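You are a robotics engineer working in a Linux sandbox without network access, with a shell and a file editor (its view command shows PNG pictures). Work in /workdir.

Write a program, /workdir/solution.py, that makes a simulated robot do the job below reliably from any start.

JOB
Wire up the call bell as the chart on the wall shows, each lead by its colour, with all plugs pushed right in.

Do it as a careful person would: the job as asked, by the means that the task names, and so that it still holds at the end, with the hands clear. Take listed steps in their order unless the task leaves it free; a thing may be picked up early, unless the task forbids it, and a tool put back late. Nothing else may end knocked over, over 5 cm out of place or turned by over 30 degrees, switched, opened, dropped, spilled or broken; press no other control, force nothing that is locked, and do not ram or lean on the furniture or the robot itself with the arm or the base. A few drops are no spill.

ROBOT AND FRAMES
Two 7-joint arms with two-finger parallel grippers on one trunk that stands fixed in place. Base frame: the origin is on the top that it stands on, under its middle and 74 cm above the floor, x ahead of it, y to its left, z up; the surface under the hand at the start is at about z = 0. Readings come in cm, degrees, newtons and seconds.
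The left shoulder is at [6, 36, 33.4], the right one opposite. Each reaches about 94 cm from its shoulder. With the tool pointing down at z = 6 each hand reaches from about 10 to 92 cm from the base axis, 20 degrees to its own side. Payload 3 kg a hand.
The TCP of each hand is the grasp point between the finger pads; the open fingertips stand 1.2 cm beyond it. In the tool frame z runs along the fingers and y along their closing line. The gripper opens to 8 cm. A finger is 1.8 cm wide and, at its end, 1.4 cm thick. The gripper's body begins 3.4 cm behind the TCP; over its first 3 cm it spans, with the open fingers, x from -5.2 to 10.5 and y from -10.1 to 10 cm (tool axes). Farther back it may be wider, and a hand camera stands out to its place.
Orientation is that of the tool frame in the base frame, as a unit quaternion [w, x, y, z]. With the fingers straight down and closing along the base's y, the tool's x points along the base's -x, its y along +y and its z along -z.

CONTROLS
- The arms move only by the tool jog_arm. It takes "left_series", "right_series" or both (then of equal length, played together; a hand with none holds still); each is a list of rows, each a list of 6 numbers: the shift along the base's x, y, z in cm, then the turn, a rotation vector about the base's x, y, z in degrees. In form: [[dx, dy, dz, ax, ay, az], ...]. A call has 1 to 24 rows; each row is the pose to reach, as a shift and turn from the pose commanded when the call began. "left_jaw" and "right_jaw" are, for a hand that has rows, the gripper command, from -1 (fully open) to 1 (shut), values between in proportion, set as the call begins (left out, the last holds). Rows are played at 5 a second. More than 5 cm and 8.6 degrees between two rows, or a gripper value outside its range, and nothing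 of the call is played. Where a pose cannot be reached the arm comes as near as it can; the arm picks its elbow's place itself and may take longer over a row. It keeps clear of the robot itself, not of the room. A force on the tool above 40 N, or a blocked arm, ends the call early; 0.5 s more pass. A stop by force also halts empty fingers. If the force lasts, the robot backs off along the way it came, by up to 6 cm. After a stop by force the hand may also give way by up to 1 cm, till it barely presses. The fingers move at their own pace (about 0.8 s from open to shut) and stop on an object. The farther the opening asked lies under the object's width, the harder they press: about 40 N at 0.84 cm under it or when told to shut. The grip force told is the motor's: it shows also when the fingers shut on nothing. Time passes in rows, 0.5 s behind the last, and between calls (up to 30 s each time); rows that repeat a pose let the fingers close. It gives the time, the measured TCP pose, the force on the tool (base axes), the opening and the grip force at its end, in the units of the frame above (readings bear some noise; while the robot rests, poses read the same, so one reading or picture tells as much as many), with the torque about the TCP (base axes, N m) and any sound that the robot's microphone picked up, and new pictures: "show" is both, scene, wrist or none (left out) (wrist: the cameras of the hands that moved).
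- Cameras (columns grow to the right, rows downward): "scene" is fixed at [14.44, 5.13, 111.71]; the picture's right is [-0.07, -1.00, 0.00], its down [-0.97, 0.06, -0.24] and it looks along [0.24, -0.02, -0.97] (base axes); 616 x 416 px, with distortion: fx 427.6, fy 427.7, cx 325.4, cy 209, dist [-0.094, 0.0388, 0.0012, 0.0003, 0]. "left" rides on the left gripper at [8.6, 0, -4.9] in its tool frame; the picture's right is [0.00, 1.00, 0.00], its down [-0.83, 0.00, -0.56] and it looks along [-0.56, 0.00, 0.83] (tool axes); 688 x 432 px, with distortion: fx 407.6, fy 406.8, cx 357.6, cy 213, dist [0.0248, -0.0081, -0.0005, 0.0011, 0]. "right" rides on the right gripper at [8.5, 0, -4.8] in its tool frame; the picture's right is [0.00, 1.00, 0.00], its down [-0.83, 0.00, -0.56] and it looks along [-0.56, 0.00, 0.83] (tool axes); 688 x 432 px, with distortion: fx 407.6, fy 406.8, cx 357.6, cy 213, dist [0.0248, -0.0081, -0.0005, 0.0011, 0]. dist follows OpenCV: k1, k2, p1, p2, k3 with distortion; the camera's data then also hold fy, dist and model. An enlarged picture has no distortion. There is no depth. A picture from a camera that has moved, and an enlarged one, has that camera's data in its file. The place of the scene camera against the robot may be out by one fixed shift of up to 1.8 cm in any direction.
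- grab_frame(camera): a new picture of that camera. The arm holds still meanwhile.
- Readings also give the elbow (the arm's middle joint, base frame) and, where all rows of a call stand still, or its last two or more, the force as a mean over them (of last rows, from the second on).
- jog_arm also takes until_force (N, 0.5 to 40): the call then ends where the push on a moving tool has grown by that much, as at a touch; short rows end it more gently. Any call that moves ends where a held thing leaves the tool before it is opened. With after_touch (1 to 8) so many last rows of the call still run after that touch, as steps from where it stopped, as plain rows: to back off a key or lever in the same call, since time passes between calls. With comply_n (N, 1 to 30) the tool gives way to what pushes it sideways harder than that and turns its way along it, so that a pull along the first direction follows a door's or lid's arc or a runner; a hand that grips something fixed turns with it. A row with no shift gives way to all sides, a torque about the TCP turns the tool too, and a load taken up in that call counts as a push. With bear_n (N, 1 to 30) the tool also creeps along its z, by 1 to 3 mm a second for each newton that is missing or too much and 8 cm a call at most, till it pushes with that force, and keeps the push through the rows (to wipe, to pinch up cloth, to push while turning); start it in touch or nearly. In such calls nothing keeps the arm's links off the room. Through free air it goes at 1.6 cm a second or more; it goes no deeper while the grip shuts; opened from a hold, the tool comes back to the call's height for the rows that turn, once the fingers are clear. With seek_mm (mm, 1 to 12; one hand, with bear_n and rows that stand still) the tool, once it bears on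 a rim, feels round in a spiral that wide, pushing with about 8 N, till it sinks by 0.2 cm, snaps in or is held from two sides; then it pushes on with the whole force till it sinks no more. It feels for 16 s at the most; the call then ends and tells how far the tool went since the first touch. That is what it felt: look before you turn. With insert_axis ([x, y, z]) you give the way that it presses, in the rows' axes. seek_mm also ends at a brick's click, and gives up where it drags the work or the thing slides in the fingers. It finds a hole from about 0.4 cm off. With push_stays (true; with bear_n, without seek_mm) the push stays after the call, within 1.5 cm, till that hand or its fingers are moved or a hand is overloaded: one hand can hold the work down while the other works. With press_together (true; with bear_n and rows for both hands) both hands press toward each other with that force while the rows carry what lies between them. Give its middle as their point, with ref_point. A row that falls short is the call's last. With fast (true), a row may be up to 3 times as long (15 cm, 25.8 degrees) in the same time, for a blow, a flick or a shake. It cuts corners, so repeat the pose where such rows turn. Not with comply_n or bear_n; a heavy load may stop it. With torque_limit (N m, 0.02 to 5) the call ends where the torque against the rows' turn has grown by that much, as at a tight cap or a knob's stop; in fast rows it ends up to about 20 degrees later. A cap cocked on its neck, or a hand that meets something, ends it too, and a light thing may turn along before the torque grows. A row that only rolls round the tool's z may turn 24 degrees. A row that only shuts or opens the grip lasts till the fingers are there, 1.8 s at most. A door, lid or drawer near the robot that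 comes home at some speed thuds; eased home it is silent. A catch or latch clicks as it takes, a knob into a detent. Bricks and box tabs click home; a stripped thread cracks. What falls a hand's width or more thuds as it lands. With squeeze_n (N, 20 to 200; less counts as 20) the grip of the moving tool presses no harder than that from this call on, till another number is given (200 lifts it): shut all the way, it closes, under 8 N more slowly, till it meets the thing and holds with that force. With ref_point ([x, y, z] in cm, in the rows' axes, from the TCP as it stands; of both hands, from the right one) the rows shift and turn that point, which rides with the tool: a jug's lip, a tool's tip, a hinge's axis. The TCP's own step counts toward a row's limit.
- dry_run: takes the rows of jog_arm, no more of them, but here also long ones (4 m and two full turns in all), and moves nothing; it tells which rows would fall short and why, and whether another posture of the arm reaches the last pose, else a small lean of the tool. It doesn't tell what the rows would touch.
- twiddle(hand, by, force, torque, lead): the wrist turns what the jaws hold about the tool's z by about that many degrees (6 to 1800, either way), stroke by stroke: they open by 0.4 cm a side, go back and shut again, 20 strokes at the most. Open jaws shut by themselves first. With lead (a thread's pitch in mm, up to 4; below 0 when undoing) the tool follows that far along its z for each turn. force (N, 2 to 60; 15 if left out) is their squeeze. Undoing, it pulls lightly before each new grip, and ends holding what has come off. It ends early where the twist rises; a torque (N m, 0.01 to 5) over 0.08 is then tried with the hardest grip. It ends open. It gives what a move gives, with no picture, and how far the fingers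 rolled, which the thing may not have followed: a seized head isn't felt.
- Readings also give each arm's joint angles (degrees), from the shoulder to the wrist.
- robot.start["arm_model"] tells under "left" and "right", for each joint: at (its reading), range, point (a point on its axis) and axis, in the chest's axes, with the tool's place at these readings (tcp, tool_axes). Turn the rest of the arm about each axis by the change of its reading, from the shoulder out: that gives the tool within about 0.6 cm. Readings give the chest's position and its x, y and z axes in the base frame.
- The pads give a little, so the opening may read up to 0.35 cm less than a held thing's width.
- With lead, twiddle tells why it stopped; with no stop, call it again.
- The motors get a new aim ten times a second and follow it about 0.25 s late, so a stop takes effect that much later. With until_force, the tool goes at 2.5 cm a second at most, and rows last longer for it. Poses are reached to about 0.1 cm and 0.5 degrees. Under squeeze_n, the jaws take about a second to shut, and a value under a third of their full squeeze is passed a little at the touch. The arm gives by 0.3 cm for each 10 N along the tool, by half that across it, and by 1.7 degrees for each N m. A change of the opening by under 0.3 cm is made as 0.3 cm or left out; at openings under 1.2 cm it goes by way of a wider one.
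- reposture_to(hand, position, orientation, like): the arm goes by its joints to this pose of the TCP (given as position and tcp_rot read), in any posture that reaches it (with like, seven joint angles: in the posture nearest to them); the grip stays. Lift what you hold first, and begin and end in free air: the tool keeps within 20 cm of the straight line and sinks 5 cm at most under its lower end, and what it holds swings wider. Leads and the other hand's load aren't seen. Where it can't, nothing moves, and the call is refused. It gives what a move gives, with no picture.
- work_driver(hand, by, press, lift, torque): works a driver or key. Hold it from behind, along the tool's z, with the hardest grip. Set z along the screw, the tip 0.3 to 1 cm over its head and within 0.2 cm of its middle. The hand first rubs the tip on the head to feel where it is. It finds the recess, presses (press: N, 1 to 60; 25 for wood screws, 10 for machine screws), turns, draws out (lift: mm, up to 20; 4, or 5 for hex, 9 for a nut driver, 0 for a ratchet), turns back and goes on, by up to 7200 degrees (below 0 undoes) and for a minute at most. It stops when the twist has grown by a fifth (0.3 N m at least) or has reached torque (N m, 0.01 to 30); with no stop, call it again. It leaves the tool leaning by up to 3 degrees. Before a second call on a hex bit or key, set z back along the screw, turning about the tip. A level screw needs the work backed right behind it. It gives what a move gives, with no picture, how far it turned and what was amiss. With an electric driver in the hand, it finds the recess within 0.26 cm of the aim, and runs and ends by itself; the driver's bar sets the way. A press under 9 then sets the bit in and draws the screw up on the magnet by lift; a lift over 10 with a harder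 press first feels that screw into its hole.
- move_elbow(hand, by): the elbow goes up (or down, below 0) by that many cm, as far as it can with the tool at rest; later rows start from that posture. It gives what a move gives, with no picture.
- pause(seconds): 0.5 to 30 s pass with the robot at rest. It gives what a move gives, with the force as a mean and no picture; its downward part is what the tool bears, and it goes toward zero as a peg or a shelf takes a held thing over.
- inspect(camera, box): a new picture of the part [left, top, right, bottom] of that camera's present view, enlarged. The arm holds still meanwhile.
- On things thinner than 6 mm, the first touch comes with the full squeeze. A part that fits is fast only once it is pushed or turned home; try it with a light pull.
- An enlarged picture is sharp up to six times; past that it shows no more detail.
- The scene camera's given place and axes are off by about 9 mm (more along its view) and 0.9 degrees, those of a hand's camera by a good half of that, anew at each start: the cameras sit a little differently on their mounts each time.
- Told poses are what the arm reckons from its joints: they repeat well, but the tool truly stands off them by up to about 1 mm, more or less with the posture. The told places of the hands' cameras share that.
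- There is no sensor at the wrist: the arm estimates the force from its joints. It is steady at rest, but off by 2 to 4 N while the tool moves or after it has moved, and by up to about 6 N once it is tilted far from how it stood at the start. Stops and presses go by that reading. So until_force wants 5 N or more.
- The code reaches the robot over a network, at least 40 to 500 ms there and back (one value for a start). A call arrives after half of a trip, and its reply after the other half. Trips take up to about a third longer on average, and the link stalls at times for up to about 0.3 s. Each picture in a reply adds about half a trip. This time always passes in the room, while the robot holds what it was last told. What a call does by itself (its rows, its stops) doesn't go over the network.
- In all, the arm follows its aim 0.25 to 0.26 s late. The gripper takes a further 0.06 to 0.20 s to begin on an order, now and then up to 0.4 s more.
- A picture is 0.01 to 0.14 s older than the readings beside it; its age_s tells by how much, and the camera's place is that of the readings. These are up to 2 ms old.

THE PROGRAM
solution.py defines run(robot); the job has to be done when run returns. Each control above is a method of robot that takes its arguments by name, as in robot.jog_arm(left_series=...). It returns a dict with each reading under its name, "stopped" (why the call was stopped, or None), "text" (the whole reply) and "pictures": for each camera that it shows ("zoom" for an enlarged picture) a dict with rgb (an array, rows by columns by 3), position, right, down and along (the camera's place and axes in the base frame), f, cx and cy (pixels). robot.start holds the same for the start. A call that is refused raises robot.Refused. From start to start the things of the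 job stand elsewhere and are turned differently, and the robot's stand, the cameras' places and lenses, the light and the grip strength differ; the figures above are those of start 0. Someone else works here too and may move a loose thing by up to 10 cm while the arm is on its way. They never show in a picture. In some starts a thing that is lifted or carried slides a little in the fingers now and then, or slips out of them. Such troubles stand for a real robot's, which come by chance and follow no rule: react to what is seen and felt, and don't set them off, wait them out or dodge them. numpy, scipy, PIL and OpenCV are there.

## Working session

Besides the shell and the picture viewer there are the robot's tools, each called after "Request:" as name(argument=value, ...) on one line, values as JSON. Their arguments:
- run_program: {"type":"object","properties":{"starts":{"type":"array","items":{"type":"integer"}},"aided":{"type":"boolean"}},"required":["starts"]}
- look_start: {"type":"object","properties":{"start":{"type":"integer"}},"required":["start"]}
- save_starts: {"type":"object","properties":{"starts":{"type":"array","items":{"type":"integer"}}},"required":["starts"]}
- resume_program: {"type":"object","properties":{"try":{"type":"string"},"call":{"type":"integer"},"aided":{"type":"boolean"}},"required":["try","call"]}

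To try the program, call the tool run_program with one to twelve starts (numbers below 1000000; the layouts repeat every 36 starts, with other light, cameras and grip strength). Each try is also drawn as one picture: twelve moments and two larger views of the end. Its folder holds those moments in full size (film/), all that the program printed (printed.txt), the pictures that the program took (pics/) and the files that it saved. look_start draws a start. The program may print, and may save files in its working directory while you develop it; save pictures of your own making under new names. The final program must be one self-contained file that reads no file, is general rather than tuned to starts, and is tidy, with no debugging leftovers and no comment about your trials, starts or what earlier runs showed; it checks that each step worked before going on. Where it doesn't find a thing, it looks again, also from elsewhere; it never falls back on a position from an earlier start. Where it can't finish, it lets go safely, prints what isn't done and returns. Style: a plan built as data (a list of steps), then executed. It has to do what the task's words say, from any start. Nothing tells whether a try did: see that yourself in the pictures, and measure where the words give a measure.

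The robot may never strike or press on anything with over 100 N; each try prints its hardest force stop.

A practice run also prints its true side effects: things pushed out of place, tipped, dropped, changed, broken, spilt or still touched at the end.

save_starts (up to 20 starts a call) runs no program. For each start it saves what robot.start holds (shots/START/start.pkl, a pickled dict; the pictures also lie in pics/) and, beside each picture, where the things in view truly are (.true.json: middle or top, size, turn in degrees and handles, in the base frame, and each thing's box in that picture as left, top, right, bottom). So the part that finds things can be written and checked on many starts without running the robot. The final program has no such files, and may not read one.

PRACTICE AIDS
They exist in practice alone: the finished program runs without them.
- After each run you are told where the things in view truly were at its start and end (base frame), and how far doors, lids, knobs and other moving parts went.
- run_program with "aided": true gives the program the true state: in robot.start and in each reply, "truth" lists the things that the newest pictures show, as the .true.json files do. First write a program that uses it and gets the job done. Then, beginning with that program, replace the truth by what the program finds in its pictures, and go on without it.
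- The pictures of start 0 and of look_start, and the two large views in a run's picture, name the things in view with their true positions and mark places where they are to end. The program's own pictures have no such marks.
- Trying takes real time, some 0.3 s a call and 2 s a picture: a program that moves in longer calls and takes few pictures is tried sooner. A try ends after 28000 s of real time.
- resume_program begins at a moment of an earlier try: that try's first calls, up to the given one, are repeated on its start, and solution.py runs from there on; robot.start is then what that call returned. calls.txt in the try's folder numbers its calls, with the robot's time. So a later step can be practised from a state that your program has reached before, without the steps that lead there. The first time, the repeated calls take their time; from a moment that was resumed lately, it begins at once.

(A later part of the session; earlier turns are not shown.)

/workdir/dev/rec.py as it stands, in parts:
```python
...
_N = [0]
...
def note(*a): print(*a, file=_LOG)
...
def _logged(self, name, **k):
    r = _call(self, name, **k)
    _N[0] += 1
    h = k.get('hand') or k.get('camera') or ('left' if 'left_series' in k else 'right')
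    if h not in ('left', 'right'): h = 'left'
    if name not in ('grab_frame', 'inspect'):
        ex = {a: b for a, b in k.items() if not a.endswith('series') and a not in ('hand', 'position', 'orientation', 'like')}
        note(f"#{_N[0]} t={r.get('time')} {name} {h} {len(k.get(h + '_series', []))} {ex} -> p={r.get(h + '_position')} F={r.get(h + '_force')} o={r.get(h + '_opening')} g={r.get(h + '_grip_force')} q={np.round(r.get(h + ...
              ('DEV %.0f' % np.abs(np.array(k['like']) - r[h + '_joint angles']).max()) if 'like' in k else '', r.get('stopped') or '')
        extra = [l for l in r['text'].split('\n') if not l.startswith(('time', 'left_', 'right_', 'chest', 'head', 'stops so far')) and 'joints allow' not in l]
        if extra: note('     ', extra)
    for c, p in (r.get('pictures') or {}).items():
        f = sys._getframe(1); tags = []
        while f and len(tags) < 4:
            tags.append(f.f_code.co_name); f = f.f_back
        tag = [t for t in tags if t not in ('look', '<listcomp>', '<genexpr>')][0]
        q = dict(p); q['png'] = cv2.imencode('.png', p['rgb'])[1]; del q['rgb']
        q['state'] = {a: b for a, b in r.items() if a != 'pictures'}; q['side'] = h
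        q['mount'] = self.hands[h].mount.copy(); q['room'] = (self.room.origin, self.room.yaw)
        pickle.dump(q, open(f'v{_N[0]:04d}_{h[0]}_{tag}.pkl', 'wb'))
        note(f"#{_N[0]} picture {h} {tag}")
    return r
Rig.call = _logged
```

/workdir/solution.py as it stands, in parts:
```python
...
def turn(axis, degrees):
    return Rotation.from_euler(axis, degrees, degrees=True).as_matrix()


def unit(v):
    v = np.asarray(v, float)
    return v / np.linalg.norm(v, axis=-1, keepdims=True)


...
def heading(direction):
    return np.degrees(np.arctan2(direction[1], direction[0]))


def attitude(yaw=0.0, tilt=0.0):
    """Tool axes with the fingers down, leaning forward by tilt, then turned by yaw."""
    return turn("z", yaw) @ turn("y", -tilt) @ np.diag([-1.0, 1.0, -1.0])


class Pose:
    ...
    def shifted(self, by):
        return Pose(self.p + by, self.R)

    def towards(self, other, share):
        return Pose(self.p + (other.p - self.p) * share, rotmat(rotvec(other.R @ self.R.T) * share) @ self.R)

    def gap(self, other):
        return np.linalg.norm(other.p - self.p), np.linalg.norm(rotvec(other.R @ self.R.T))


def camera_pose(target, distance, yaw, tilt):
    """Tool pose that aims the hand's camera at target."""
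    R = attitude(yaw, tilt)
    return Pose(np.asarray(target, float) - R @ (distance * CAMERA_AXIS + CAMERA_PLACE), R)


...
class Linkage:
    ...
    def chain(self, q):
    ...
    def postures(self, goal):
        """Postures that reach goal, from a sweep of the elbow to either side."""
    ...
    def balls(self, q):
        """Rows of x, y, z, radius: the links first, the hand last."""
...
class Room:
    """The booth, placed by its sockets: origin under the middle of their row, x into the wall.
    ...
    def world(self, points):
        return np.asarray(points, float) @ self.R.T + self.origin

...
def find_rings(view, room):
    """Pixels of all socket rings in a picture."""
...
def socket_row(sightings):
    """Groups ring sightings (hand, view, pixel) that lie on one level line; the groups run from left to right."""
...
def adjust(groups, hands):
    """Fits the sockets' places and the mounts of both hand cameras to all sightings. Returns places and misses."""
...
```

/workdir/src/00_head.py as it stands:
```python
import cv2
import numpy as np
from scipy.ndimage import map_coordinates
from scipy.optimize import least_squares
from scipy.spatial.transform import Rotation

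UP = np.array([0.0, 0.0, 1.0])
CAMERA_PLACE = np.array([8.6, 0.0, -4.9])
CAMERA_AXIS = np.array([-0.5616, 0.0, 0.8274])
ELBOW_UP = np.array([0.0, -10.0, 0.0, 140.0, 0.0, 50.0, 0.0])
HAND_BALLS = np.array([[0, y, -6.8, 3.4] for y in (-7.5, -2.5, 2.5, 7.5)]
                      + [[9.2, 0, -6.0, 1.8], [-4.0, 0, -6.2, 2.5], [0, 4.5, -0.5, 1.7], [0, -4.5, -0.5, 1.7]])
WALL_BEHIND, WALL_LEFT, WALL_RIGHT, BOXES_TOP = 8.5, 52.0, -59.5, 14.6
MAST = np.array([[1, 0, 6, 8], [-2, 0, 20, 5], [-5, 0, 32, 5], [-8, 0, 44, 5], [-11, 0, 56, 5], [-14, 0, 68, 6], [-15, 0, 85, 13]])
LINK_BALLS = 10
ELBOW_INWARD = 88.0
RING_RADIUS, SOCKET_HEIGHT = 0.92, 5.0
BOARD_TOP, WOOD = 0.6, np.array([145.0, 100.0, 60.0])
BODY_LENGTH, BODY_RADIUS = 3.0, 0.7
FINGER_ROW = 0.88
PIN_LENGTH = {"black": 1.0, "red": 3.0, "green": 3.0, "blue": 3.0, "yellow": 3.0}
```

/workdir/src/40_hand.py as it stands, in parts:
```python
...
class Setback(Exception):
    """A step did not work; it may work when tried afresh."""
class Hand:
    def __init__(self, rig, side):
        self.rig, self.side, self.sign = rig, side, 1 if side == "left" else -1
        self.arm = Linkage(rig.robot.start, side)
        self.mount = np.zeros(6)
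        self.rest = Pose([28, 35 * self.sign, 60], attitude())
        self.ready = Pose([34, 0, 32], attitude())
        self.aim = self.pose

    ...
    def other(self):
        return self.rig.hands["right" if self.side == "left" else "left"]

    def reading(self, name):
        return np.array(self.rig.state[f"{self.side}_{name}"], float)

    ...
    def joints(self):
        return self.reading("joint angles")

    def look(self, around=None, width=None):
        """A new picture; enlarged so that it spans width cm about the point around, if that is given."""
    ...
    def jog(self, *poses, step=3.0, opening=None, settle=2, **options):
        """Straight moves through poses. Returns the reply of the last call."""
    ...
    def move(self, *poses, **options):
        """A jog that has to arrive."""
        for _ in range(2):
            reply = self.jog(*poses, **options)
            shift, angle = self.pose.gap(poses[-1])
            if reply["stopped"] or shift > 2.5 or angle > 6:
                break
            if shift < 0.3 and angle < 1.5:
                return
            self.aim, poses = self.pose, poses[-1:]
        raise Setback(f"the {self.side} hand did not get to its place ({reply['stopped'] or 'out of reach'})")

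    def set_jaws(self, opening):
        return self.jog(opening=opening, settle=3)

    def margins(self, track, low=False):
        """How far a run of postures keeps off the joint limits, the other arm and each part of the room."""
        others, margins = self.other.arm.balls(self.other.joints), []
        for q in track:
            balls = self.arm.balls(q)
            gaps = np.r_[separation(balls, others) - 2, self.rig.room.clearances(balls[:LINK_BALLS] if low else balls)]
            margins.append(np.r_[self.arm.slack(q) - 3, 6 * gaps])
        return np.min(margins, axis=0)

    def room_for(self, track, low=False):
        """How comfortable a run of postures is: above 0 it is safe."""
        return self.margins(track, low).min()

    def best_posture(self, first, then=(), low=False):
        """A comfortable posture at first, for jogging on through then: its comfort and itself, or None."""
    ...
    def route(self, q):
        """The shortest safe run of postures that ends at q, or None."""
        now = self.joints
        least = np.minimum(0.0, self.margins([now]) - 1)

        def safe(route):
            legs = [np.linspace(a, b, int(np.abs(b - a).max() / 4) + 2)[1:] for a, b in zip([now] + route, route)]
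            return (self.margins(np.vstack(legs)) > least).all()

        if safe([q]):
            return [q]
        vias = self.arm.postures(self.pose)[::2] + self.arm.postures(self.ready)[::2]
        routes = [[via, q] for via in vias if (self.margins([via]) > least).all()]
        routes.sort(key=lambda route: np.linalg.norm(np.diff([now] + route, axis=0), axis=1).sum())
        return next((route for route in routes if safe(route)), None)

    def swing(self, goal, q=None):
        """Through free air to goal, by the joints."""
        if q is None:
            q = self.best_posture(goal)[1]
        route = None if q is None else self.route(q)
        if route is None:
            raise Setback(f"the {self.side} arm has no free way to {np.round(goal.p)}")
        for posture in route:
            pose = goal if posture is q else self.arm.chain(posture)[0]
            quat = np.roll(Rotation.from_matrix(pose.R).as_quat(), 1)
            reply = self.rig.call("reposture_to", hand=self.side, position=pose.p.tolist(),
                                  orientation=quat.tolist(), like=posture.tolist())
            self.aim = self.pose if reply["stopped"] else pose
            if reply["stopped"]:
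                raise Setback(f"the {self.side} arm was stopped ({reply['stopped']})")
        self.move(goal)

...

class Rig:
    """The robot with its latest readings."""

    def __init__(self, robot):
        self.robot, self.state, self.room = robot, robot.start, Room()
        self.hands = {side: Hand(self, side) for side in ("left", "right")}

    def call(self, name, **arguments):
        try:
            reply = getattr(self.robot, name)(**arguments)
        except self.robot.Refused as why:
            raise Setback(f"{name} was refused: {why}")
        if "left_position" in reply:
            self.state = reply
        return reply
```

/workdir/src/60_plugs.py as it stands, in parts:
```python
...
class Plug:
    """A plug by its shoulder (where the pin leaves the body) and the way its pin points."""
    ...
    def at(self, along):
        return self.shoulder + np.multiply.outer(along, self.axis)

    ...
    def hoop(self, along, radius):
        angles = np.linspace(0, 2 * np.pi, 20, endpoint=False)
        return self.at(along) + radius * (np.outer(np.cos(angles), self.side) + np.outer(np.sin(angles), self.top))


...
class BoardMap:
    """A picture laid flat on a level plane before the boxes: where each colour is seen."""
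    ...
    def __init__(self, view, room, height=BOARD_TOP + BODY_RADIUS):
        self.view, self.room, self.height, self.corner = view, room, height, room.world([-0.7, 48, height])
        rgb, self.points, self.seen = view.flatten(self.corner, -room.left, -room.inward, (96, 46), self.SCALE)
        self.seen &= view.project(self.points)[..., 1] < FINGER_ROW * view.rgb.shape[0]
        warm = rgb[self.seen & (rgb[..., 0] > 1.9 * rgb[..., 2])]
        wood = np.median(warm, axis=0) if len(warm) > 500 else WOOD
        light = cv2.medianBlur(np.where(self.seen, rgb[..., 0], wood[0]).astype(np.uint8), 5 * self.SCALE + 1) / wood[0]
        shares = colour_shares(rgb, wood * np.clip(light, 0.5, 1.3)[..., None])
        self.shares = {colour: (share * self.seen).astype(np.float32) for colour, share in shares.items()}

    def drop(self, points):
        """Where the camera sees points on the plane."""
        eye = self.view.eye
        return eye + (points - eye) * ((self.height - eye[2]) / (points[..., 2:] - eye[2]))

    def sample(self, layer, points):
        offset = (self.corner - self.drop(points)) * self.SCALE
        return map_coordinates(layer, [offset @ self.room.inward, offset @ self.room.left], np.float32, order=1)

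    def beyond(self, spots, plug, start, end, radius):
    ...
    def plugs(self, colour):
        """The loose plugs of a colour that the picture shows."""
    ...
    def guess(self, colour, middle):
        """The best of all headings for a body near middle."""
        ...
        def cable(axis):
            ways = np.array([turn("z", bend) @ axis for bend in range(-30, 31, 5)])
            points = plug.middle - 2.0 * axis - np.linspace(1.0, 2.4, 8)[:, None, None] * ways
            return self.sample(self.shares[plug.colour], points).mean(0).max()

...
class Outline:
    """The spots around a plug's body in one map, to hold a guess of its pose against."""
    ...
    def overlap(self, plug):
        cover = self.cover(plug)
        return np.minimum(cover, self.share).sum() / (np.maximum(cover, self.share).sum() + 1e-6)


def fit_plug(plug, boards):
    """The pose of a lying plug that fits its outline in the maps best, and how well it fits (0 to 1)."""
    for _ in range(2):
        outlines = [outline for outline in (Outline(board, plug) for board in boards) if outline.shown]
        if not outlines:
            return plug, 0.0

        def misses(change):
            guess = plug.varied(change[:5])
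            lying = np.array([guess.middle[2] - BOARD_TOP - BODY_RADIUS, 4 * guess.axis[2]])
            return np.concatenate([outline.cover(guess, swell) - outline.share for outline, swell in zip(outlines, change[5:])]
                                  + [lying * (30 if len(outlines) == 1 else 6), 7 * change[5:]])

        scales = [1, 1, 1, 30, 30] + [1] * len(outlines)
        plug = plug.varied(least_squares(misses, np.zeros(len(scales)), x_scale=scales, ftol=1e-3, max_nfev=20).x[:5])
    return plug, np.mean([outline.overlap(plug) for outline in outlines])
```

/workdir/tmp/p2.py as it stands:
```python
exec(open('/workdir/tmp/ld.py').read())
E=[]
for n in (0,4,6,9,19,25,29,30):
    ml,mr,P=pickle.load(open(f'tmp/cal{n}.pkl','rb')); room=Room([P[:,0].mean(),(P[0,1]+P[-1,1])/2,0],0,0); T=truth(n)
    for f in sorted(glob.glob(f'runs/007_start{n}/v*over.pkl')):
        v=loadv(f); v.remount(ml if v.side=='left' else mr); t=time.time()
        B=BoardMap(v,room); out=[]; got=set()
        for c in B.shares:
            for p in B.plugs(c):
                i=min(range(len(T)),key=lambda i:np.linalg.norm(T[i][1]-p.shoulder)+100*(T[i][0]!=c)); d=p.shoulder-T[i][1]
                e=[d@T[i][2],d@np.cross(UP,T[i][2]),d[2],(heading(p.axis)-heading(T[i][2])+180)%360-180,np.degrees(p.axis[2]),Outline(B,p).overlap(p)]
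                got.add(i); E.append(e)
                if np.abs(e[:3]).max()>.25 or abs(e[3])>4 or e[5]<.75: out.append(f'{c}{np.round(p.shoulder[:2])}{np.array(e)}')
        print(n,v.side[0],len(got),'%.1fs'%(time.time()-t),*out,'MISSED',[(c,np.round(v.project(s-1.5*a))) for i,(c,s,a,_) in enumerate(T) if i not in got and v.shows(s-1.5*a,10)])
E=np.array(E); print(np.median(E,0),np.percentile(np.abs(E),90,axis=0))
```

```bash
cd /workdir; python - <<'EOF'
s=open('src/00_head.py').read()
s=s.replace("RING_RADIUS, SOCKET_HEIGHT = 0.92, 5.0","RING_RADIUS, SOCKET_HEIGHT = 0.92, 5.1")
s=s.replace("import cv2\n","from collections import namedtuple\nfrom itertools import product\n\nimport cv2\n")
s=s.replace("ELBOW_INWARD = 88.0\n","""ELBOW_INWARD = 88.0
HAND_BOXES = np.array([[[-2.2, -10.2, -10.0], [2.2, 10.2, -3.4]], [[-5.2, -1.8, -8.0], [0.0, 1.8, -4.5]],
                       [[0.0, -2.3, -9.0], [9.6, 2.3, -4.7]]])
PUSH_TILT, PUSH_GRIP = 24.0, np.array([-2.7, 0.0, 0.87])
""")
open('src/00_head.py','w').write(s)

s=open('src/60_plugs.py').read()
s=s.replace("self.view, self.room, self.height, self.corner = view, room, height, room.world([-0.7, 48, height])","self.view, self.room, self.corner = view, room, room.world([-0.7, 48, height])")
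s=s.replace("((self.height - eye[2])","((self.corner[2] - eye[2])")
s=s.replace('''    def sample(self, layer, points):
        offset = (self.corner - self.drop(points)) * self.SCALE
        return map_coordinates(layer, [offset @ self.room.inward, offset @ self.room.left], np.float32, order=1)
''','''    def sample(self, layer, points, order=1):
        offset = (self.corner - self.drop(points)) * self.SCALE
        return map_coordinates(layer, [offset @ self.room.inward, offset @ self.room.left], order=order)

    def labels(self):
        """0 where nothing is seen, 1 for bare ground, and from 2 on the colours in their order."""
        grown = [cv2.dilate(self.shares[colour], np.ones((3, 3))) for colour in COLOURS]
        return (np.argmax([np.full(self.seen.shape, 0.5)] + grown, axis=0) + 1) * self.seen
''')
s=s.replace("lying = np.array([guess.middle[2] - BOARD_TOP - BODY_RADIUS, 4 * guess.axis[2]])","lying = np.array([guess.middle[2] - level, 4 * guess.axis[2]])")
s=s.replace('''(0 to 1)."""
    for _ in range(2):
        outlines''','''(0 to 1)."""
    level = boards[0].corner[2]
    for _ in range(2):
        outlines''')
s=s.replace('''    return plug, np.mean([outline.overlap(plug) for outline in outlines])''','''    fit = np.mean([outline.overlap(plug) for outline in outlines])
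    if -0.35 < plug.middle[2] - level < 0.2 and abs(plug.axis[2]) < 0.03:
        plug = Plug(plug.colour, np.r_[plug.shoulder[:2], level], plug.axis * [1, 1, 0])
    return plug, fit''')
open('src/60_plugs.py','w').write(s)
s=open('src/00_head.py').read()
s=s.replace('PIN_LENGTH = {"black": 1.0, "red": 3.0, "green": 3.0, "blue": 3.0, "yellow": 3.0}','PIN_LENGTH = {"black": 1.0, "red": 3.0, "green": 3.0, "blue": 3.0, "yellow": 3.0}\nCOLOURS = list(PIN_LENGTH)')
open('src/00_head.py','w').write(s)

s=open('src/40_hand.py').read()
s=s.replace('''    def margins(self, track, low=False):
        """How far a run of postures keeps off the joint limits, the other arm and each part of the room."""
        others, margins = self.other.arm.balls(self.other.joints), []
''','''    def margins(self, track, beside, low=False):
        """How far a run of postures keeps off the joint limits, the other arm in posture beside, and the room."""
        others, margins = self.other.arm.balls(beside), []
''')
s=s.replace('''        """How comfortable a run of postures is: above 0 it is safe."""
        return self.margins(track, low).min()''','''        """How comfortable a run of postures is while the other arm rests: above 0 it is safe."""
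        return self.margins(track, self.other.rest, low).min()''')
s=s.replace('''        now = self.joints
        least = np.minimum(0.0, self.margins([now]) - 1)''','''        now, beside = self.joints, self.other.joints
        least = np.minimum(0.0, self.margins([now], beside) - 1)''')
s=s.replace("self.margins(np.vstack(legs)) > least","self.margins(np.vstack(legs), beside) > least").replace("self.margins([via]) > least","self.margins([via], beside) > least")
s=s.replace("        self.rest = Pose([28, 35 * self.sign, 60], attitude())\n","        self.rest = min(self.arm.postures(Pose([28, 35 * self.sign, 60], attitude())), key=lambda q: abs(q[0]) + abs(q[2]))\n")
a=s.index('    def swing'); b=s.index('class Rig')
s=s[:a]+'''    def travel(self, q):
        """Through free air to the posture q, by the joints."""
        route = self.route(q)
        if route is None:
            raise Setback(f"the {self.side} arm has no free way")
        for posture in route:
            pose = self.arm.chain(posture)[0]
            quat = np.roll(Rotation.from_matrix(pose.R).as_quat(), 1)
            reply = self.rig.call("reposture_to", hand=self.side, position=pose.p.tolist(),
                                  orientation=quat.tolist(), like=posture.tolist())
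            self.aim = self.pose if reply["stopped"] else pose
            if reply["stopped"]:
                raise Setback(f"the {self.side} arm was stopped ({reply['stopped']})")

    def swing(self, goal, q=None, **options):
        """Through free air to goal, with the other arm out of the way."""
        if q is None:
            q = self.best_posture(goal)[1]
        if q is None:
            raise Setback(f"the {self.side} arm has no posture for {np.round(goal.p)}")
        self.other.park()
        self.travel(q)
        self.move(goal, **options)

    def park(self):
        if np.abs(self.joints - self.rest).max() > 10:
            self.travel(self.rest)


'''+s[b:]
s=s.replace('''            if reply["stopped"] or shift > 2.5 or angle > 6:''','''            if reply["stopped"] or shift > 2.5 or angle > 6 or np.linalg.norm(self.reading("force")) > 12:''')
open('src/40_hand.py','w').write(s)
EOF
cat > src/65_clutter.py <<'EOF'


# ---------------------------------------------------------------- where to take hold

Grip = namedtuple("Grip", "use pose opening cost")


def push_pose(plug, roll=0.0):
    """How the hand holds a plug to push it home: leaning back, so that it stays clear of the boxes."""
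    frame = plug.frame @ turn("x", roll)
    return Pose(plug.shoulder + frame @ PUSH_GRIP, frame @ attitude(0, PUSH_TILT))


def pinch_pose(point, yaw, tilt, lowest):
    """The fingertips around point, their lowest edge at the height lowest."""
    R = attitude(yaw, tilt)
    return Pose(np.r_[point[:2] - 0.8 * R[:2, 2], lowest + 0.9 * abs(R[2, 0]) + 1.2 * abs(R[2, 2])], R)


def hand_is_clear(pose, room, solid):
    """Whether the gripper's body keeps off the boxes, the board and the points solid."""
    corners = np.array([corner for low, high in HAND_BOXES for corner in product(*zip(low, high))])
    x, _, z = room.local(corners @ pose.R.T + pose.p).T
    local = (solid - pose.p) @ pose.R
    inside = ((local[:, None] > HAND_BOXES[:, 0] - [0.3, 0.3, 9]) & (local[:, None] < HAND_BOXES[:, 1] + 0.3)).all(-1)
    return not inside.any() and (z > BOARD_TOP + 0.7).all() and ((x < -0.3) | (z > BOXES_TOP + 0.3)).all()


class Scene:
    """A loose plug with its cable, and the points of all else around it, carved out of several pictures."""

    def __init__(self, plug, boards, neighbours):
        self.plug, self.boards, self.room = plug, boards, boards[0].room
        self.floor = min(self.room.origin[2] + BOARD_TOP, plug.middle[2] - BODY_RADIUS)
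        points, colours = self.carve()
        mine = colours == COLOURS.index(plug.colour)
        self.cable = self.trace(points[mine])
        along, across, up = plug.local(points).T
        own = (mine | (colours == COLOURS.index("black"))) & (np.abs(across) < 1.25) & (up < 1.8)
        own &= (along > -BODY_LENGTH - 2) & (along < plug.pin + 0.6)
        for link in self.cable:
            own |= mine & (np.linalg.norm((points - link) * [1, 1, 0.55], axis=1) < 0.9)
        pins = [other.hoop(along, 0.35) for other in neighbours for along in np.arange(0, other.pin, 0.3)]
        self.clutter = np.vstack([points[~own]] + pins)

    def carve(self):
        """Points that no picture shows bare ground behind and that two show in one colour, with that colour."""
        span = np.arange(-14, 14, 0.25)
        points = np.stack(np.meshgrid(span, span, np.arange(0.2, 6, 0.25)), -1).reshape(-1, 3)
        points += np.r_[self.plug.middle[:2], self.floor]
        labels = np.array([board.sample(board.labels(), points, order=0) for board in self.boards])
        filled = (labels != 1).all(0)
        votes = np.array([(labels[:, filled] == number + 2).sum(0) for number in range(len(COLOURS))])
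        sure = votes.max(0) >= 2
        return points[filled][sure], votes.argmax(0)[sure]

    def trace(self, points):
        """The first stretch of the plug's cable, a point for each cm."""
        links, way, gaps = [self.plug.at(-BODY_LENGTH - 1)], -self.plug.axis, 0
        while len(links) < 12 and gaps < 3:
            ahead = links[-1] + way
            near = points[np.linalg.norm((points - ahead) * [1, 1, 0.6], axis=1) < 0.65]
            gaps = 0 if len(near) > 4 else gaps + 1
            way = unit(0.25 * way + unit(near.mean(0) - links[-1])) if gaps == 0 else way
            links.append(links[-1] + way)
        return np.array(links[:len(links) - gaps])

    def crowding(self, pose, opening, margin=0.1):
        """How much lies where the open fingers pass, or between them, as they come down to pose."""
        x, y, z = ((self.clutter - pose.p) @ pose.R).T
        reach = opening / 2 + 1.4 + 0.25 * np.minimum(1.2 - z, 4.6)
        depth = np.min([0.9 - np.abs(x), reach - np.abs(y), 1.2 - z], axis=0) + margin
        return np.clip(depth, 0, 0.5).sum()

    def push_grips(self):
        pose = push_pose(self.plug)
        for aside in (0, -0.2, 0.2):
            moved = pose.shifted(aside * self.plug.side)
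            yield Grip("push", moved, 2.3, self.crowding(moved, 2.3) + abs(aside))

    def moving_grips(self):
        """Grips on the body, to set the plug elsewhere, and on the cable, to draw the plug into the open."""
        for along, tilt, flip, lowest in product((-1.5, -0.8, -2.2), (0, 12, 24, -12), (0, 180), (0.15, 0.42)):
            yaw = heading(self.plug.axis) + flip
            pose = pinch_pose(self.plug.at(along), yaw, tilt, self.plug.at(along)[2] - BODY_RADIUS + lowest)
            awkward = abs(along + 1.5) + abs(tilt) / 20 + lowest + 1 - np.cos(np.radians(yaw))
            yield Grip("set", pose, 2.3, self.crowding(pose, 2.3) + awkward)
        for i, tilt, flip in product(range(1, len(self.cable) - 1), (0, 15, -15), (0, 180)):
            if self.cable[i, 2] < self.floor + 1.3:
                yaw = heading(self.cable[i - 1] - self.cable[i + 1]) + flip
                pose = pinch_pose(self.cable[i], yaw, tilt, self.floor + 0.05)
                awkward = 3 + 0.2 * abs(i - 3) + abs(tilt) / 20 + 1 - np.cos(np.radians(yaw))
                yield Grip("draw", pose, 1.5, self.crowding(pose, 1.5) + awkward)

    def way_out(self):
        """The shift that draws the pin from under whatever lies across it."""
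        along, across, up = self.plug.local(self.clutter).T
        over = along[(np.abs(across) < 0.5) & (up > 0.3) & (along > -1.5) & (along < self.plug.pin + 0.3)]
        back = self.plug.pin + 1.0 - np.percentile(over, 10) if len(over) > 5 else 0.0
        return -back * unit(self.plug.axis * [1, 1, 0])

    def open_places(self):
        """Places to set the plug, pointing at the boxes, with the best first."""
        places, level = [], self.room.origin[2] + BOARD_TOP + BODY_RADIUS
        for back, aside, yaw in product(np.arange(-10, 9, 1.5), np.arange(-9, 9.1, 1.0), (0, -20, 20)):
            shoulder = np.r_[(self.plug.shoulder + back * self.room.inward + aside * self.room.left)[:2], level]
            x, y, _ = self.room.local(shoulder)
            if -22 < x < -6 and abs(y) < 31:
                place = Plug(self.plug.colour, shoulder, turn("z", yaw) @ self.room.inward)
                along, across, _ = place.local(self.clutter).T
                under = ((np.abs(across) < 1.2) & (along > -5) & (along < place.pin + 0.5)).sum()
                cost = self.crowding(push_pose(place), 2.3, 0.4) + 0.3 * self.crowding(push_pose(place), 2.3, 1.5)
                places.append((cost + 0.1 * under + 0.4 * np.hypot(back + 3, aside) + abs(yaw) / 10, place))
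        return [place for _, place in sorted(places, key=lambda entry: entry[0])]
EOF
cat > src/70_skills.py <<'EOF'


# ---------------------------------------------------------------- the work

class Socket:
    def __init__(self, place):
        self.place, self.name, self.colour, self.filled = place, "", None, False
        self.last_seen, self.tries = None, 0


class Job:
    """What is known of the call bell, and the steps that wire it."""

    def __init__(self, robot):
        self.rig, self.sockets, self.loose = Rig(robot), [], []
        self.hands = list(self.rig.hands.values())

    @property
    def room(self):
        return self.rig.room

    def hands_for(self, y):
        """Both hands, first the one that works best at y: the one from across."""
        return sorted(self.hands, key=lambda hand: hand.sign * y)

    def seated(self, socket):
        return Plug(socket.colour, socket.place, self.room.inward)

    def solid(self):
        """Points on the plugs that are in."""
        hoops = [self.seated(socket).hoop(along, BODY_RADIUS)
                 for socket in self.sockets if socket.filled for along in np.arange(-4.0, 0.1, 1.0)]
        return np.vstack([np.zeros((0, 3))] + hoops)

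    # -------- looking

    def park(self):
        for hand in self.hands:
            hand.park()

    def survey(self):
        """Finds the sockets from many sides, which also tells how each camera sits on its hand."""
        sightings = []
        for hand, (y, distance, yaw, tilt) in product(self.hands, SURVEY_VIEWS):
            hand.swing(camera_pose(self.room.world([0, -hand.sign * y, SOCKET_HEIGHT]), distance, -hand.sign * yaw, tilt))
            view = hand.look()
            sightings += [(hand, view, pixel) for pixel in find_rings(view, self.room)]
        for _ in range(2):
            places, misses = adjust(socket_row(sightings), self.hands)
        self.sockets = [Socket(place) for place in places]
        middle = (places[0] + places[-1]) / 2
        self.rig.room = Room(np.r_[middle[:2], places[:, 2].mean() - SOCKET_HEIGHT], heading(places[0] - places[-1]) - 90, 0.0)

    def glance(self, hands, poses):
        """A map of the board from the first of poses that one of hands can take, or None."""
        for hand, pose in product(hands, poses):
            q = hand.best_posture(pose)[1]
            if q is not None:
                hand.swing(pose, q, opening=8.0)
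                return BoardMap(hand.look(), self.room)
        return None

    def note_plugs(self, board):
        """Updates the loose plugs with what a map shows, and returns these."""
        found = [plug for colour in COLOURS for plug in board.plugs(colour)]
        shown = board.sample(cv2.erode(board.seen.astype(np.uint8), np.ones((31, 31))),
                             np.reshape([plug.middle for plug in self.loose], (-1, 3)), order=0)
        self.loose = found + [plug for plug, visible in zip(self.loose, shown) if not visible
                              and all(np.linalg.norm(plug.middle - other.middle) > 1.2 for other in found)]
        return found

    def scan_board(self):
        for y in (15, -15):
            self.note_plugs(self.glance(self.hands_for(y), [camera_pose(self.room.world([-15, y, 0]), 34, 0, 0)]))

    def plug_for(self, socket):
        """Of the loose plugs of its colour, the one on the socket's side."""
        partner = next(other for other in self.sockets if other.colour == socket.colour and other is not socket)
        return max((plug for plug in self.loose if plug.colour == socket.colour), default=None,
                   key=lambda plug: plug.middle @ (socket.place - partner.place))

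    def study(self, socket):
        """Finds the plug for a socket and looks at it from above and from both sides."""
        for _ in range(4):
            expected = self.plug_for(socket)
            if expected is None:
                self.scan_board()
                continue
            hands = self.hands_for(expected.middle[1] + socket.place[1])
            top = self.glance(hands, [camera_pose(expected.middle - 2 * self.room.inward, 27, 0, tilt) for tilt in (-16, -8, 0)])
            found = self.note_plugs(top)
            plug = self.plug_for(socket)
            if plug in found and np.linalg.norm(plug.middle - expected.middle) < 7:
                break
        else:
            raise Setback(f"no loose {socket.colour} plug was found")
        boards = [top]
        for side in (1, -1):
            poses = [camera_pose(plug.middle - 1.5 * self.room.inward, 27, side * yaw, tilt)
                     for yaw, tilt in ((42, 10), (42, 0), (28, 5), (15, 10))]
            boards += [board for board in [self.glance(hands, poses)] if board]
        plug, fit = fit_plug(plug, boards)
        if fit < 0.6:
            raise Setback(f"the {socket.colour} plug was moved")
        return Scene(plug, boards, [other for other in found if np.linalg.norm(other.middle - plug.middle) > 1])

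    # -------- choosing

    def reach(self, grip, then, hands, finish=()):
        """A hand and a posture above grip from which it can take hold and jog on through then and finish, or None."""
        above, solid = grip.shifted(-4.5 * grip.R[:, 2] + 6 * UP), self.solid()
        path = [above, grip.shifted(-4.5 * grip.R[:, 2]), grip] + then
        if not all(hand_is_clear(a.towards(b, share), self.room, solid) for a, b in zip(path, path[1:]) for share in (0.5, 1)):
            return None
        options = [(*hand.best_posture(above, path[1:] + list(finish), low=True), hand) for hand in hands]
        options = [(min(comfort, 12) - 3 * hands.index(hand), hand, q) for comfort, q, hand in options if q is not None]
        return max(options, key=lambda option: option[0])[1:] if options else None

    def carry_route(self, grip, way_out, socket, roll):
        """The poses from a grip on the board to just before the socket, and the pose with the plug home."""
        home = push_pose(self.seated(socket), roll)
        front = home.shifted(-(PIN_LENGTH[socket.colour] + 0.6) * self.room.inward)
        clear = grip.shifted(0.4 * UP + way_out)
        return [grip.shifted(0.4 * UP), clear, clear.shifted((front.p[2] + 3.5 - clear.p[2]) * UP), front.shifted(3.5 * UP), front], home

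    def reach_socket(self, grip, way_out, socket):
        """A hand, its posture and its roll about the pin for taking a plug straight to its socket, or None."""
        hands = self.hands_for(socket.place[1])
        for rolled, group in ((0, hands), (1, hands[:1]), (1, hands[1:])):
            roll = 8.0 * rolled * group[0].sign
            route, home = self.carry_route(grip, way_out, socket, roll)
            choice = self.reach(grip, route[:3], group, route[3:] + [home])
            if choice:
                return (*choice, roll)
        return None

    def move_route(self, scene, grip, place):
        """The poses that take a plug to place, or that draw it along by its cable."""
        if grip.use == "draw":
            way = (grip.pose.p - scene.plug.at(PUSH_GRIP[0])) * [1, 1, 0]
            way += 2.0 * unit(way)
            return [grip.pose.shifted(0.6 * UP), grip.pose.shifted(way + 0.6 * UP), grip.pose.shifted(way)]
        turned = place.frame @ scene.plug.frame.T
        end = Pose(place.shoulder + turned @ (grip.pose.p - scene.plug.shoulder), turned @ grip.pose.R)
        clear = grip.pose.shifted(0.4 * UP + scene.way_out())
        return [grip.pose.shifted(0.4 * UP), clear, clear.shifted(2.2 * UP), end.shifted(2.6 * UP), end.shifted(0.1 * UP)]

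    # -------- handling

    def take(self, hand, q, scene, grip):
        """Comes down on a plug, with a last look from close by, and takes hold. Returns the pose of the hold."""
        near = grip.pose.shifted(-4.5 * grip.pose.R[:, 2])
        hand.swing(near.shifted(6 * UP), q, opening=grip.opening)
        hand.move(near, until_force=GUARD)
        pose = grip.pose
        if grip.use != "draw":
            close = BoardMap(hand.look(), self.room)
            plug, fit = fit_plug(scene.plug, scene.boards[:1] + [close])
            if Outline(close, plug).overlap(plug) < 0.55 or np.linalg.norm(plug.middle - scene.plug.middle) > 0.6:
                raise Setback(f"the {plug.colour} plug was moved")
            turned = plug.frame @ scene.plug.frame.T
            pose = Pose(plug.shoulder + turned @ (pose.p - scene.plug.shoulder), turned @ pose.R)
        hand.jog(pose.shifted(-2.5 * pose.R[:, 2]), pose, step=0.5, until_force=GUARD)
        if hand.pose.gap(pose)[0] > 0.35:
            raise Setback("something lies under the fingers")
        hand.set_jaws(0.0)
        if not hand.holds(0.12 if grip.use == "draw" else 1.0):
            raise Setback(f"the fingers missed the {scene.plug.colour} plug")
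        return pose

    def let_go(self, hand):
        """Opens the fingers and takes the hand up and away."""
        if hand.pose.p[2] > 16:
            return
        hand.jog(opening=2.4, settle=3)
        hand.aim = hand.pose
        hand.jog(hand.pose.shifted(-4.5 * hand.pose.R[:, 2]), until_force=2 * GUARD)
        x = self.room.local(hand.pose.p)[0]
        hand.move(hand.pose.shifted((19 - hand.pose.p[2]) * UP + min(0.0, -9 - x) * self.room.inward))

    def push_home(self, hand, home, pin):
        """Pushes the held plug into the socket before it, till it snaps."""
        inward = self.room.inward
        reply = hand.jog(home, step=0.3, until_force=GUARD)
        snapped = "snap" in reply["text"]
        if not reply["stopped"] and not snapped:
            raise Setback("the plug met nothing")
        reply = hand.jog(bear_n=28, seek_mm=4, insert_axis=inward.tolist())
        snapped |= "snap" in reply["text"]
        if not snapped:
            raise Setback("the plug did not snap in")

    def plug_in(self, hand, q, roll, scene, grip, socket):
        held = self.take(hand, q, scene, grip)
        route, home = self.carry_route(held, scene.way_out(), socket, roll)
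        try:
            hand.move(*route[:3], until_force=GUARD + 2)
            self.peek(hand)
            hand.move(*route[3:], until_force=GUARD + 2)
            self.peek(hand)
            if not hand.holds(1.0):
                raise Setback(f"the {socket.colour} plug slipped out")
            self.push_home(hand, home, scene.plug.pin)
        except Setback:
            if hand.holds(0.12):
                hand.jog(hand.pose.shifted(min(0.0, (route[-1].p - hand.pose.p) @ self.room.inward) * self.room.inward))
                hand.jog(hand.pose.shifted((route[2].p[2] - hand.pose.p[2]) * UP), route[2], route[1], until_force=2 * GUARD)
            raise
        socket.filled = True
        self.loose.remove(min(self.loose, key=lambda plug: np.linalg.norm(plug.middle - scene.plug.middle)))
        self.let_go(hand)

    def peek(self, hand):
        return hand.look(hand.pose.p - 0.6 * UP, 6)

    def make_room(self, scene, socket, grips):
        """Moves a plug that cannot be taken as it lies to where it can."""
        places = (place for place in scene.open_places()[:40] if self.reach_socket(push_pose(place), np.zeros(3), socket))
        place = next(places, None)
        for grip in grips[:40]:
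            if grip.use == "set" and place is None:
                continue
            route = self.move_route(scene, grip, place)
            choice = self.reach(grip.pose, route, self.hands_for(scene.plug.middle[1] + socket.place[1]))
            if choice:
                note("   moving", grip.use, round(grip.cost, 1), place and (np.round(place.shoulder, 1), round(heading(place.axis))))
                self.take(*choice, scene, grip)
                choice[0].jog(*route, until_force=GUARD + 2)
                self.let_go(choice[0])
                return True
        return False

    def connect(self, socket):
        """Puts a plug of the socket's colour into it."""
        for _ in range(5):
            scene = self.study(socket)
            grip = min(scene.push_grips(), key=lambda grip: grip.cost)
            others = sorted(scene.moving_grips(), key=lambda grip: grip.cost)
            choice = self.reach_socket(grip.pose, scene.way_out(), socket)
            note("   plug", np.round(scene.plug.shoulder, 1), round(heading(scene.plug.axis)), "push", round(grip.cost, 1), choice and (choice[0].side, choice[2]),
                 "other", others[0].use, round(others[0].cost, 1), "out", np.round(scene.way_out(), 1), "cable", len(scene.cable))
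            keep(scene)
            if (choice is None or grip.cost > others[0].cost + 2) and self.make_room(scene, socket, others):
                continue
            if choice is None:
                break
            return self.plug_in(*choice, scene, grip, socket)
        raise Setback(f"the {socket.colour} plug lies where it cannot be taken")
EOF
python - <<'EOF'
s=open('/workdir/src/00_head.py').read()
s=s.replace("PUSH_TILT,","SURVEY_VIEWS = [(14, 34, 0, 0), (16, 28, 35, 10), (8, 28, -30, 10), (2, 21, 0, 25), (20, 21, 0, 25)]\nGUARD = 8.0\nPUSH_TILT,",1)
open('/workdir/src/00_head.py','w').write(s)
s=open('/workdir/src/40_hand.py').read()
s=s.replace('''    def margins(''','''    def holds(self, least):
        """Whether the fingers are shut on something at least that thick, and no thicker than a plug."""
        return least < self.reading("opening") < 2 * BODY_RADIUS + 0.25

    def margins(''',1)
open('/workdir/src/40_hand.py','w').write(s)
EOF
cat >> dev/rec.py <<'EOF'
def keep(scene):
    pickle.dump(dict(plug=(scene.plug.colour, scene.plug.shoulder, scene.plug.axis), clutter=scene.clutter.astype(np.float16), cable=scene.cable), open(f's{_N[0]:04d}.pk', 'wb'))
EOF
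python - <<'EOF'
s=open('/workdir/dev/rec.py').read()
s=s.replace('''        note(f"#{_N[0]} picture {h} {tag}")''','''        note(f"#{_N[0]} picture {h} {tag}")
        if tag in ('peek', 'take'):
            hp = self.hands[h].pose
            T = [t for t in r.get('truth', []) if 'plug' in t['name']]
            if T:
                t = min(T, key=lambda t: np.linalg.norm(t['centre'] - hp.p - (4 * hp.R[:, 2] if tag == 'take' else 0)))
                M = hp.R @ attitude(0, PUSH_TILT).T
                note('   truth', t['name'], t['centre'], t['yaw'] + 90, t['tilt'], 'INHAND' if tag == 'peek' else '', np.round((t['centre'] - hp.p) @ M + PUSH_GRIP + [4 - t['size'][2] / 2, 0, 0], 2) if tag == 'peek' else '')''')
s=s.replace('''        if extra: note('     ', extra)''','''        extra = [l for l in extra if not l.startswith('stopped in')]
        if extra: note('     ', extra)''')
s=s.replace("r.get('stopped') or '')","(r.get('stopped') or '')[:110])")
open('/workdir/dev/rec.py','w').write(s)
EOF
cat > dev/e7.py <<'EOF'
PAIRS = [('blue', 9), ('blue', 3), ('yellow', 10), ('yellow', 5), ('red', 7), ('red', 2), ('green', 6), ('green', 4), ('black', 1), ('black', 0)]
def run(robot):
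    job = Job(robot); job.park(); job.survey()
    note(np.round([s.place for s in job.sockets], 2).tolist())
    for c, k in PAIRS: job.sockets[k].colour = c
    job.scan_board()
    queue = [k for c, k in PAIRS]
    while queue:
        k = queue[0]; s = job.sockets[k]
        note('=====', s.colour, k)
        try:
            job.connect(s); queue.pop(0)
        except Setback as e:
            note('SETBACK', e); print(s.colour, k, str(e)[:90]); s.tries += 1
            if s.tries >= 3: queue.pop(0)
            for h in job.hands:
                try: job.let_go(h)
                except Setback as e: note('SETBACK2', e)
    job.park()
EOF
cat src/*.py dev/rec.py dev/e7.py > solution.py; python -c "import ast;ast.parse(open('solution.py').read())"; python tmp/p2.py | tail -1
```

```text
[-0.01  0.01 -0.    0.04  0.    0.93] [0.11 0.15 0.   1.32 0.   0.94]
```

Request:
run_program(starts=[8,1], aided=true)

```text
start 8: the program ran to its end; ended at 1065 s after 531 calls; force stops 1, the hardest at 40 N; side effects: none; picture: runs/010_start8/film.png
truly, at the start (base frame, cm): black lead middle [26.4, 25.8, 0.9]; black plug middle [38.0, 29.0, 1.3], turned -91.0 degrees; black plug middle [37.9, 22.2, 1.3], turned -91.0 degrees; green lead middle [28.0, 12.1, 0.9]; green plug middle [40.9, 14.3, 1.3], turned -95.0 degrees; green plug middle [40.2, 7.5, 1.3], turned -95.0 degrees; red lead middle [27.0, 0.6, 0.9]; red plug middle [39.9, 2.3, 1.3], turned -98.0 degrees; red plug middle [39.0, -4.4, 1.3], turned -98.0 degrees; yellow lead middle [28.5, -12.6, 0.9]; yellow plug middle [40.7, -8.1, 1.3], turned -85.0 degrees; yellow plug middle [41.3, -14.9, 1.3], turned -85.0 degrees; blue lead middle [24.3, -24.1, 0.8]; blue plug middle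 [36.8, -20.6, 1.3], turned -89.0 degrees; blue plug middle [36.9, -27.3, 1.3], turned -89.0 degrees
truly, at the end (base frame, cm): black lead middle [37.7, 24.8, 3.0]; black plug middle [49.0, 30.5, 5.1], turned -90.0 degrees; black plug middle [49.0, 19.5, 5.1], turned -90.0 degrees; green lead middle [37.8, -2.0, 2.9]; green plug middle [50.0, 5.0, 5.1], turned -89.0 degrees; green plug middle [50.0, -7.5, 5.1], turned -90.0 degrees; red lead middle [39.6, 0.9, 2.8]; red plug middle [50.0, 14.0, 5.1], turned -90.0 degrees; red plug middle [50.0, -12.0, 5.1], turned -90.0 degrees; yellow lead middle [39.7, -12.6, 2.8]; yellow plug middle [50.0, 0.5, 5.1], turned -90.0 degrees; yellow plug middle [50.0, -25.5, 5.1], turned -90.0 degrees; blue lead middle [36.1, -30.8, 1.6]; blue plug middle [24.5, -25.4, 1.3], turned 26.0 degrees; blue plug middle [50.0, -21.0, 5.1], turned -90.0 degrees
blue 3 the fingers missed the blue plug
blue 3 the fingers missed the blue plug
blue 3 the fingers missed the blue plug
red 2 the left hand did not get to its place (stopped in row 6 (left hand): the arm was blocked 
red 2 no loose red plug was found
red 2 no loose red plug was found

start 1: the program crashed; ended at 445 s after 253 calls; force stops 49, the hardest at 66 N; side effects: bell blue lead is still touched; picture: runs/010_start1/film.png
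truly, at the start (base frame, cm): black lead middle [34.1, 23.7, 0.9]; black plug middle [45.9, 26.1, 1.3], turned -95.0 degrees; black plug middle [45.3, 19.3, 1.3], turned -95.0 degrees; green lead middle [31.2, 9.0, 0.9]; green plug middle [42.9, 14.8, 1.3], turned -79.0 degrees; green plug middle [44.2, 8.1, 1.3], turned -79.0 degrees; red lead middle [21.9, -4.4, 0.8]; red plug middle [33.3, 2.3, 1.3], turned -74.0 degrees; red plug middle [34.8, -4.4, 1.3], turned -75.0 degrees; yellow lead middle [31.8, -5.8, 0.9]; yellow plug middle [43.2, 0.4, 1.3], turned -77.0 degrees; yellow plug middle [44.8, -6.2, 1.3], turned -77.0 degrees; blue lead middle [31.2, -23.6, 0.9]; blue plug middle [43.9, -20.6, 1.3], turned -92.0 degrees; blue plug middle [43.7, -27.4, 1.3], turned -92.0 degrees
truly, at the end (base frame, cm): black lead middle [34.1, 23.7, 0.9]; black plug middle [45.9, 26.1, 1.3], turned -95.0 degrees; black plug middle [45.3, 19.3, 1.3], turned -95.0 degrees; green lead middle [31.2, 9.0, 0.9]; green plug middle [42.9, 14.8, 1.3], turned -79.0 degrees; green plug middle [44.2, 8.3, 1.3], turned -77.0 degrees; red lead middle [22.1, -6.1, 0.7]; red plug middle [33.3, 2.3, 1.3], turned -73.0 degrees; red plug middle [35.3, -10.1, 1.3], turned -87.0 degrees; yellow lead middle [39.0, -14.5, 2.8]; yellow plug middle [38.4, 1.6, 1.3], turned -42.0 degrees; yellow plug middle [50.0, -25.5, 5.1], turned -90.0 degrees; blue lead middle [43.8, -4.3, 10.0]; blue plug middle [49.9, 9.5, 5.1], turned -89.0 degrees; blue plug middle [49.9, -21.0, 5.1], turned -91.0 degrees
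l passed its limit at
red 7 the right arm was stopped (stopped (right hand): the force on the tool passed its limit at
red 7 the right arm was stopped (stopped (right hand): the force on the tool passed its limit at
red 2 the right arm was stopped (stopped (right hand): the force on the tool passed its limit at
red 2 the right arm was stopped (stopped (right hand): the force on the tool passed its limit at
red 2 the right arm was stopped (stopped (right hand): the force on the tool passed its limit at
green 6 the right arm was stopped (stopped (right hand): the force on the tool passed its limit at
green 6 the right arm was stopped (stopped (right hand): the force on the tool passed its limit at
green 6 the right arm was stopped (stopped (right hand): the force on the tool passed its limit at
green 4 the right arm was stopped (stopped (right hand): the force on the tool passed its limit at
green 4 the right arm was stopped (stopped (right hand): the force on the tool passed its limit at
green 4 the right arm was stopped (stopped (right hand): the force on the tool passed its limit at
black 1 the right arm was stopped (stopped (right hand): the force on the tool passed its limit at
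black 1 the right arm was stopped (stopped (right hand): the force on the tool passed its limit at
black 1 the right arm was stopped (stopped (right hand): the force on the tool passed its limit at
black 0 the right arm was stopped (stopped (right hand): the force on the tool passed its limit at
black 0 the right arm was stopped (stopped (right hand): the force on the tool passed its limit at
black 0 the right arm was stopped (stopped (right hand): the force on the tool passed its limit at
Traceback (most recent call last):
  File "solution.py", line 1108, in run
    job.park()
    ~~~~~~~~^^
  File "solution.py", line 839, in park
    hand.park()
    ~~~~~~~~~^^
  File "solution.py", line 416, in park
    self.travel(self.rest)
    ~~~~~~~~~~~^^^^^^^^^^^
  File "solution.py", line 402, in travel
    raise Setback(f"the {self.side} arm was stopped ({reply['stopped']})")
<run_path>.Setback: the right arm was stopped (stopped (right hand): the force on the tool passed its limit at 46 N (the readings are from after the stop); the commanded pose is now the measured one)
```

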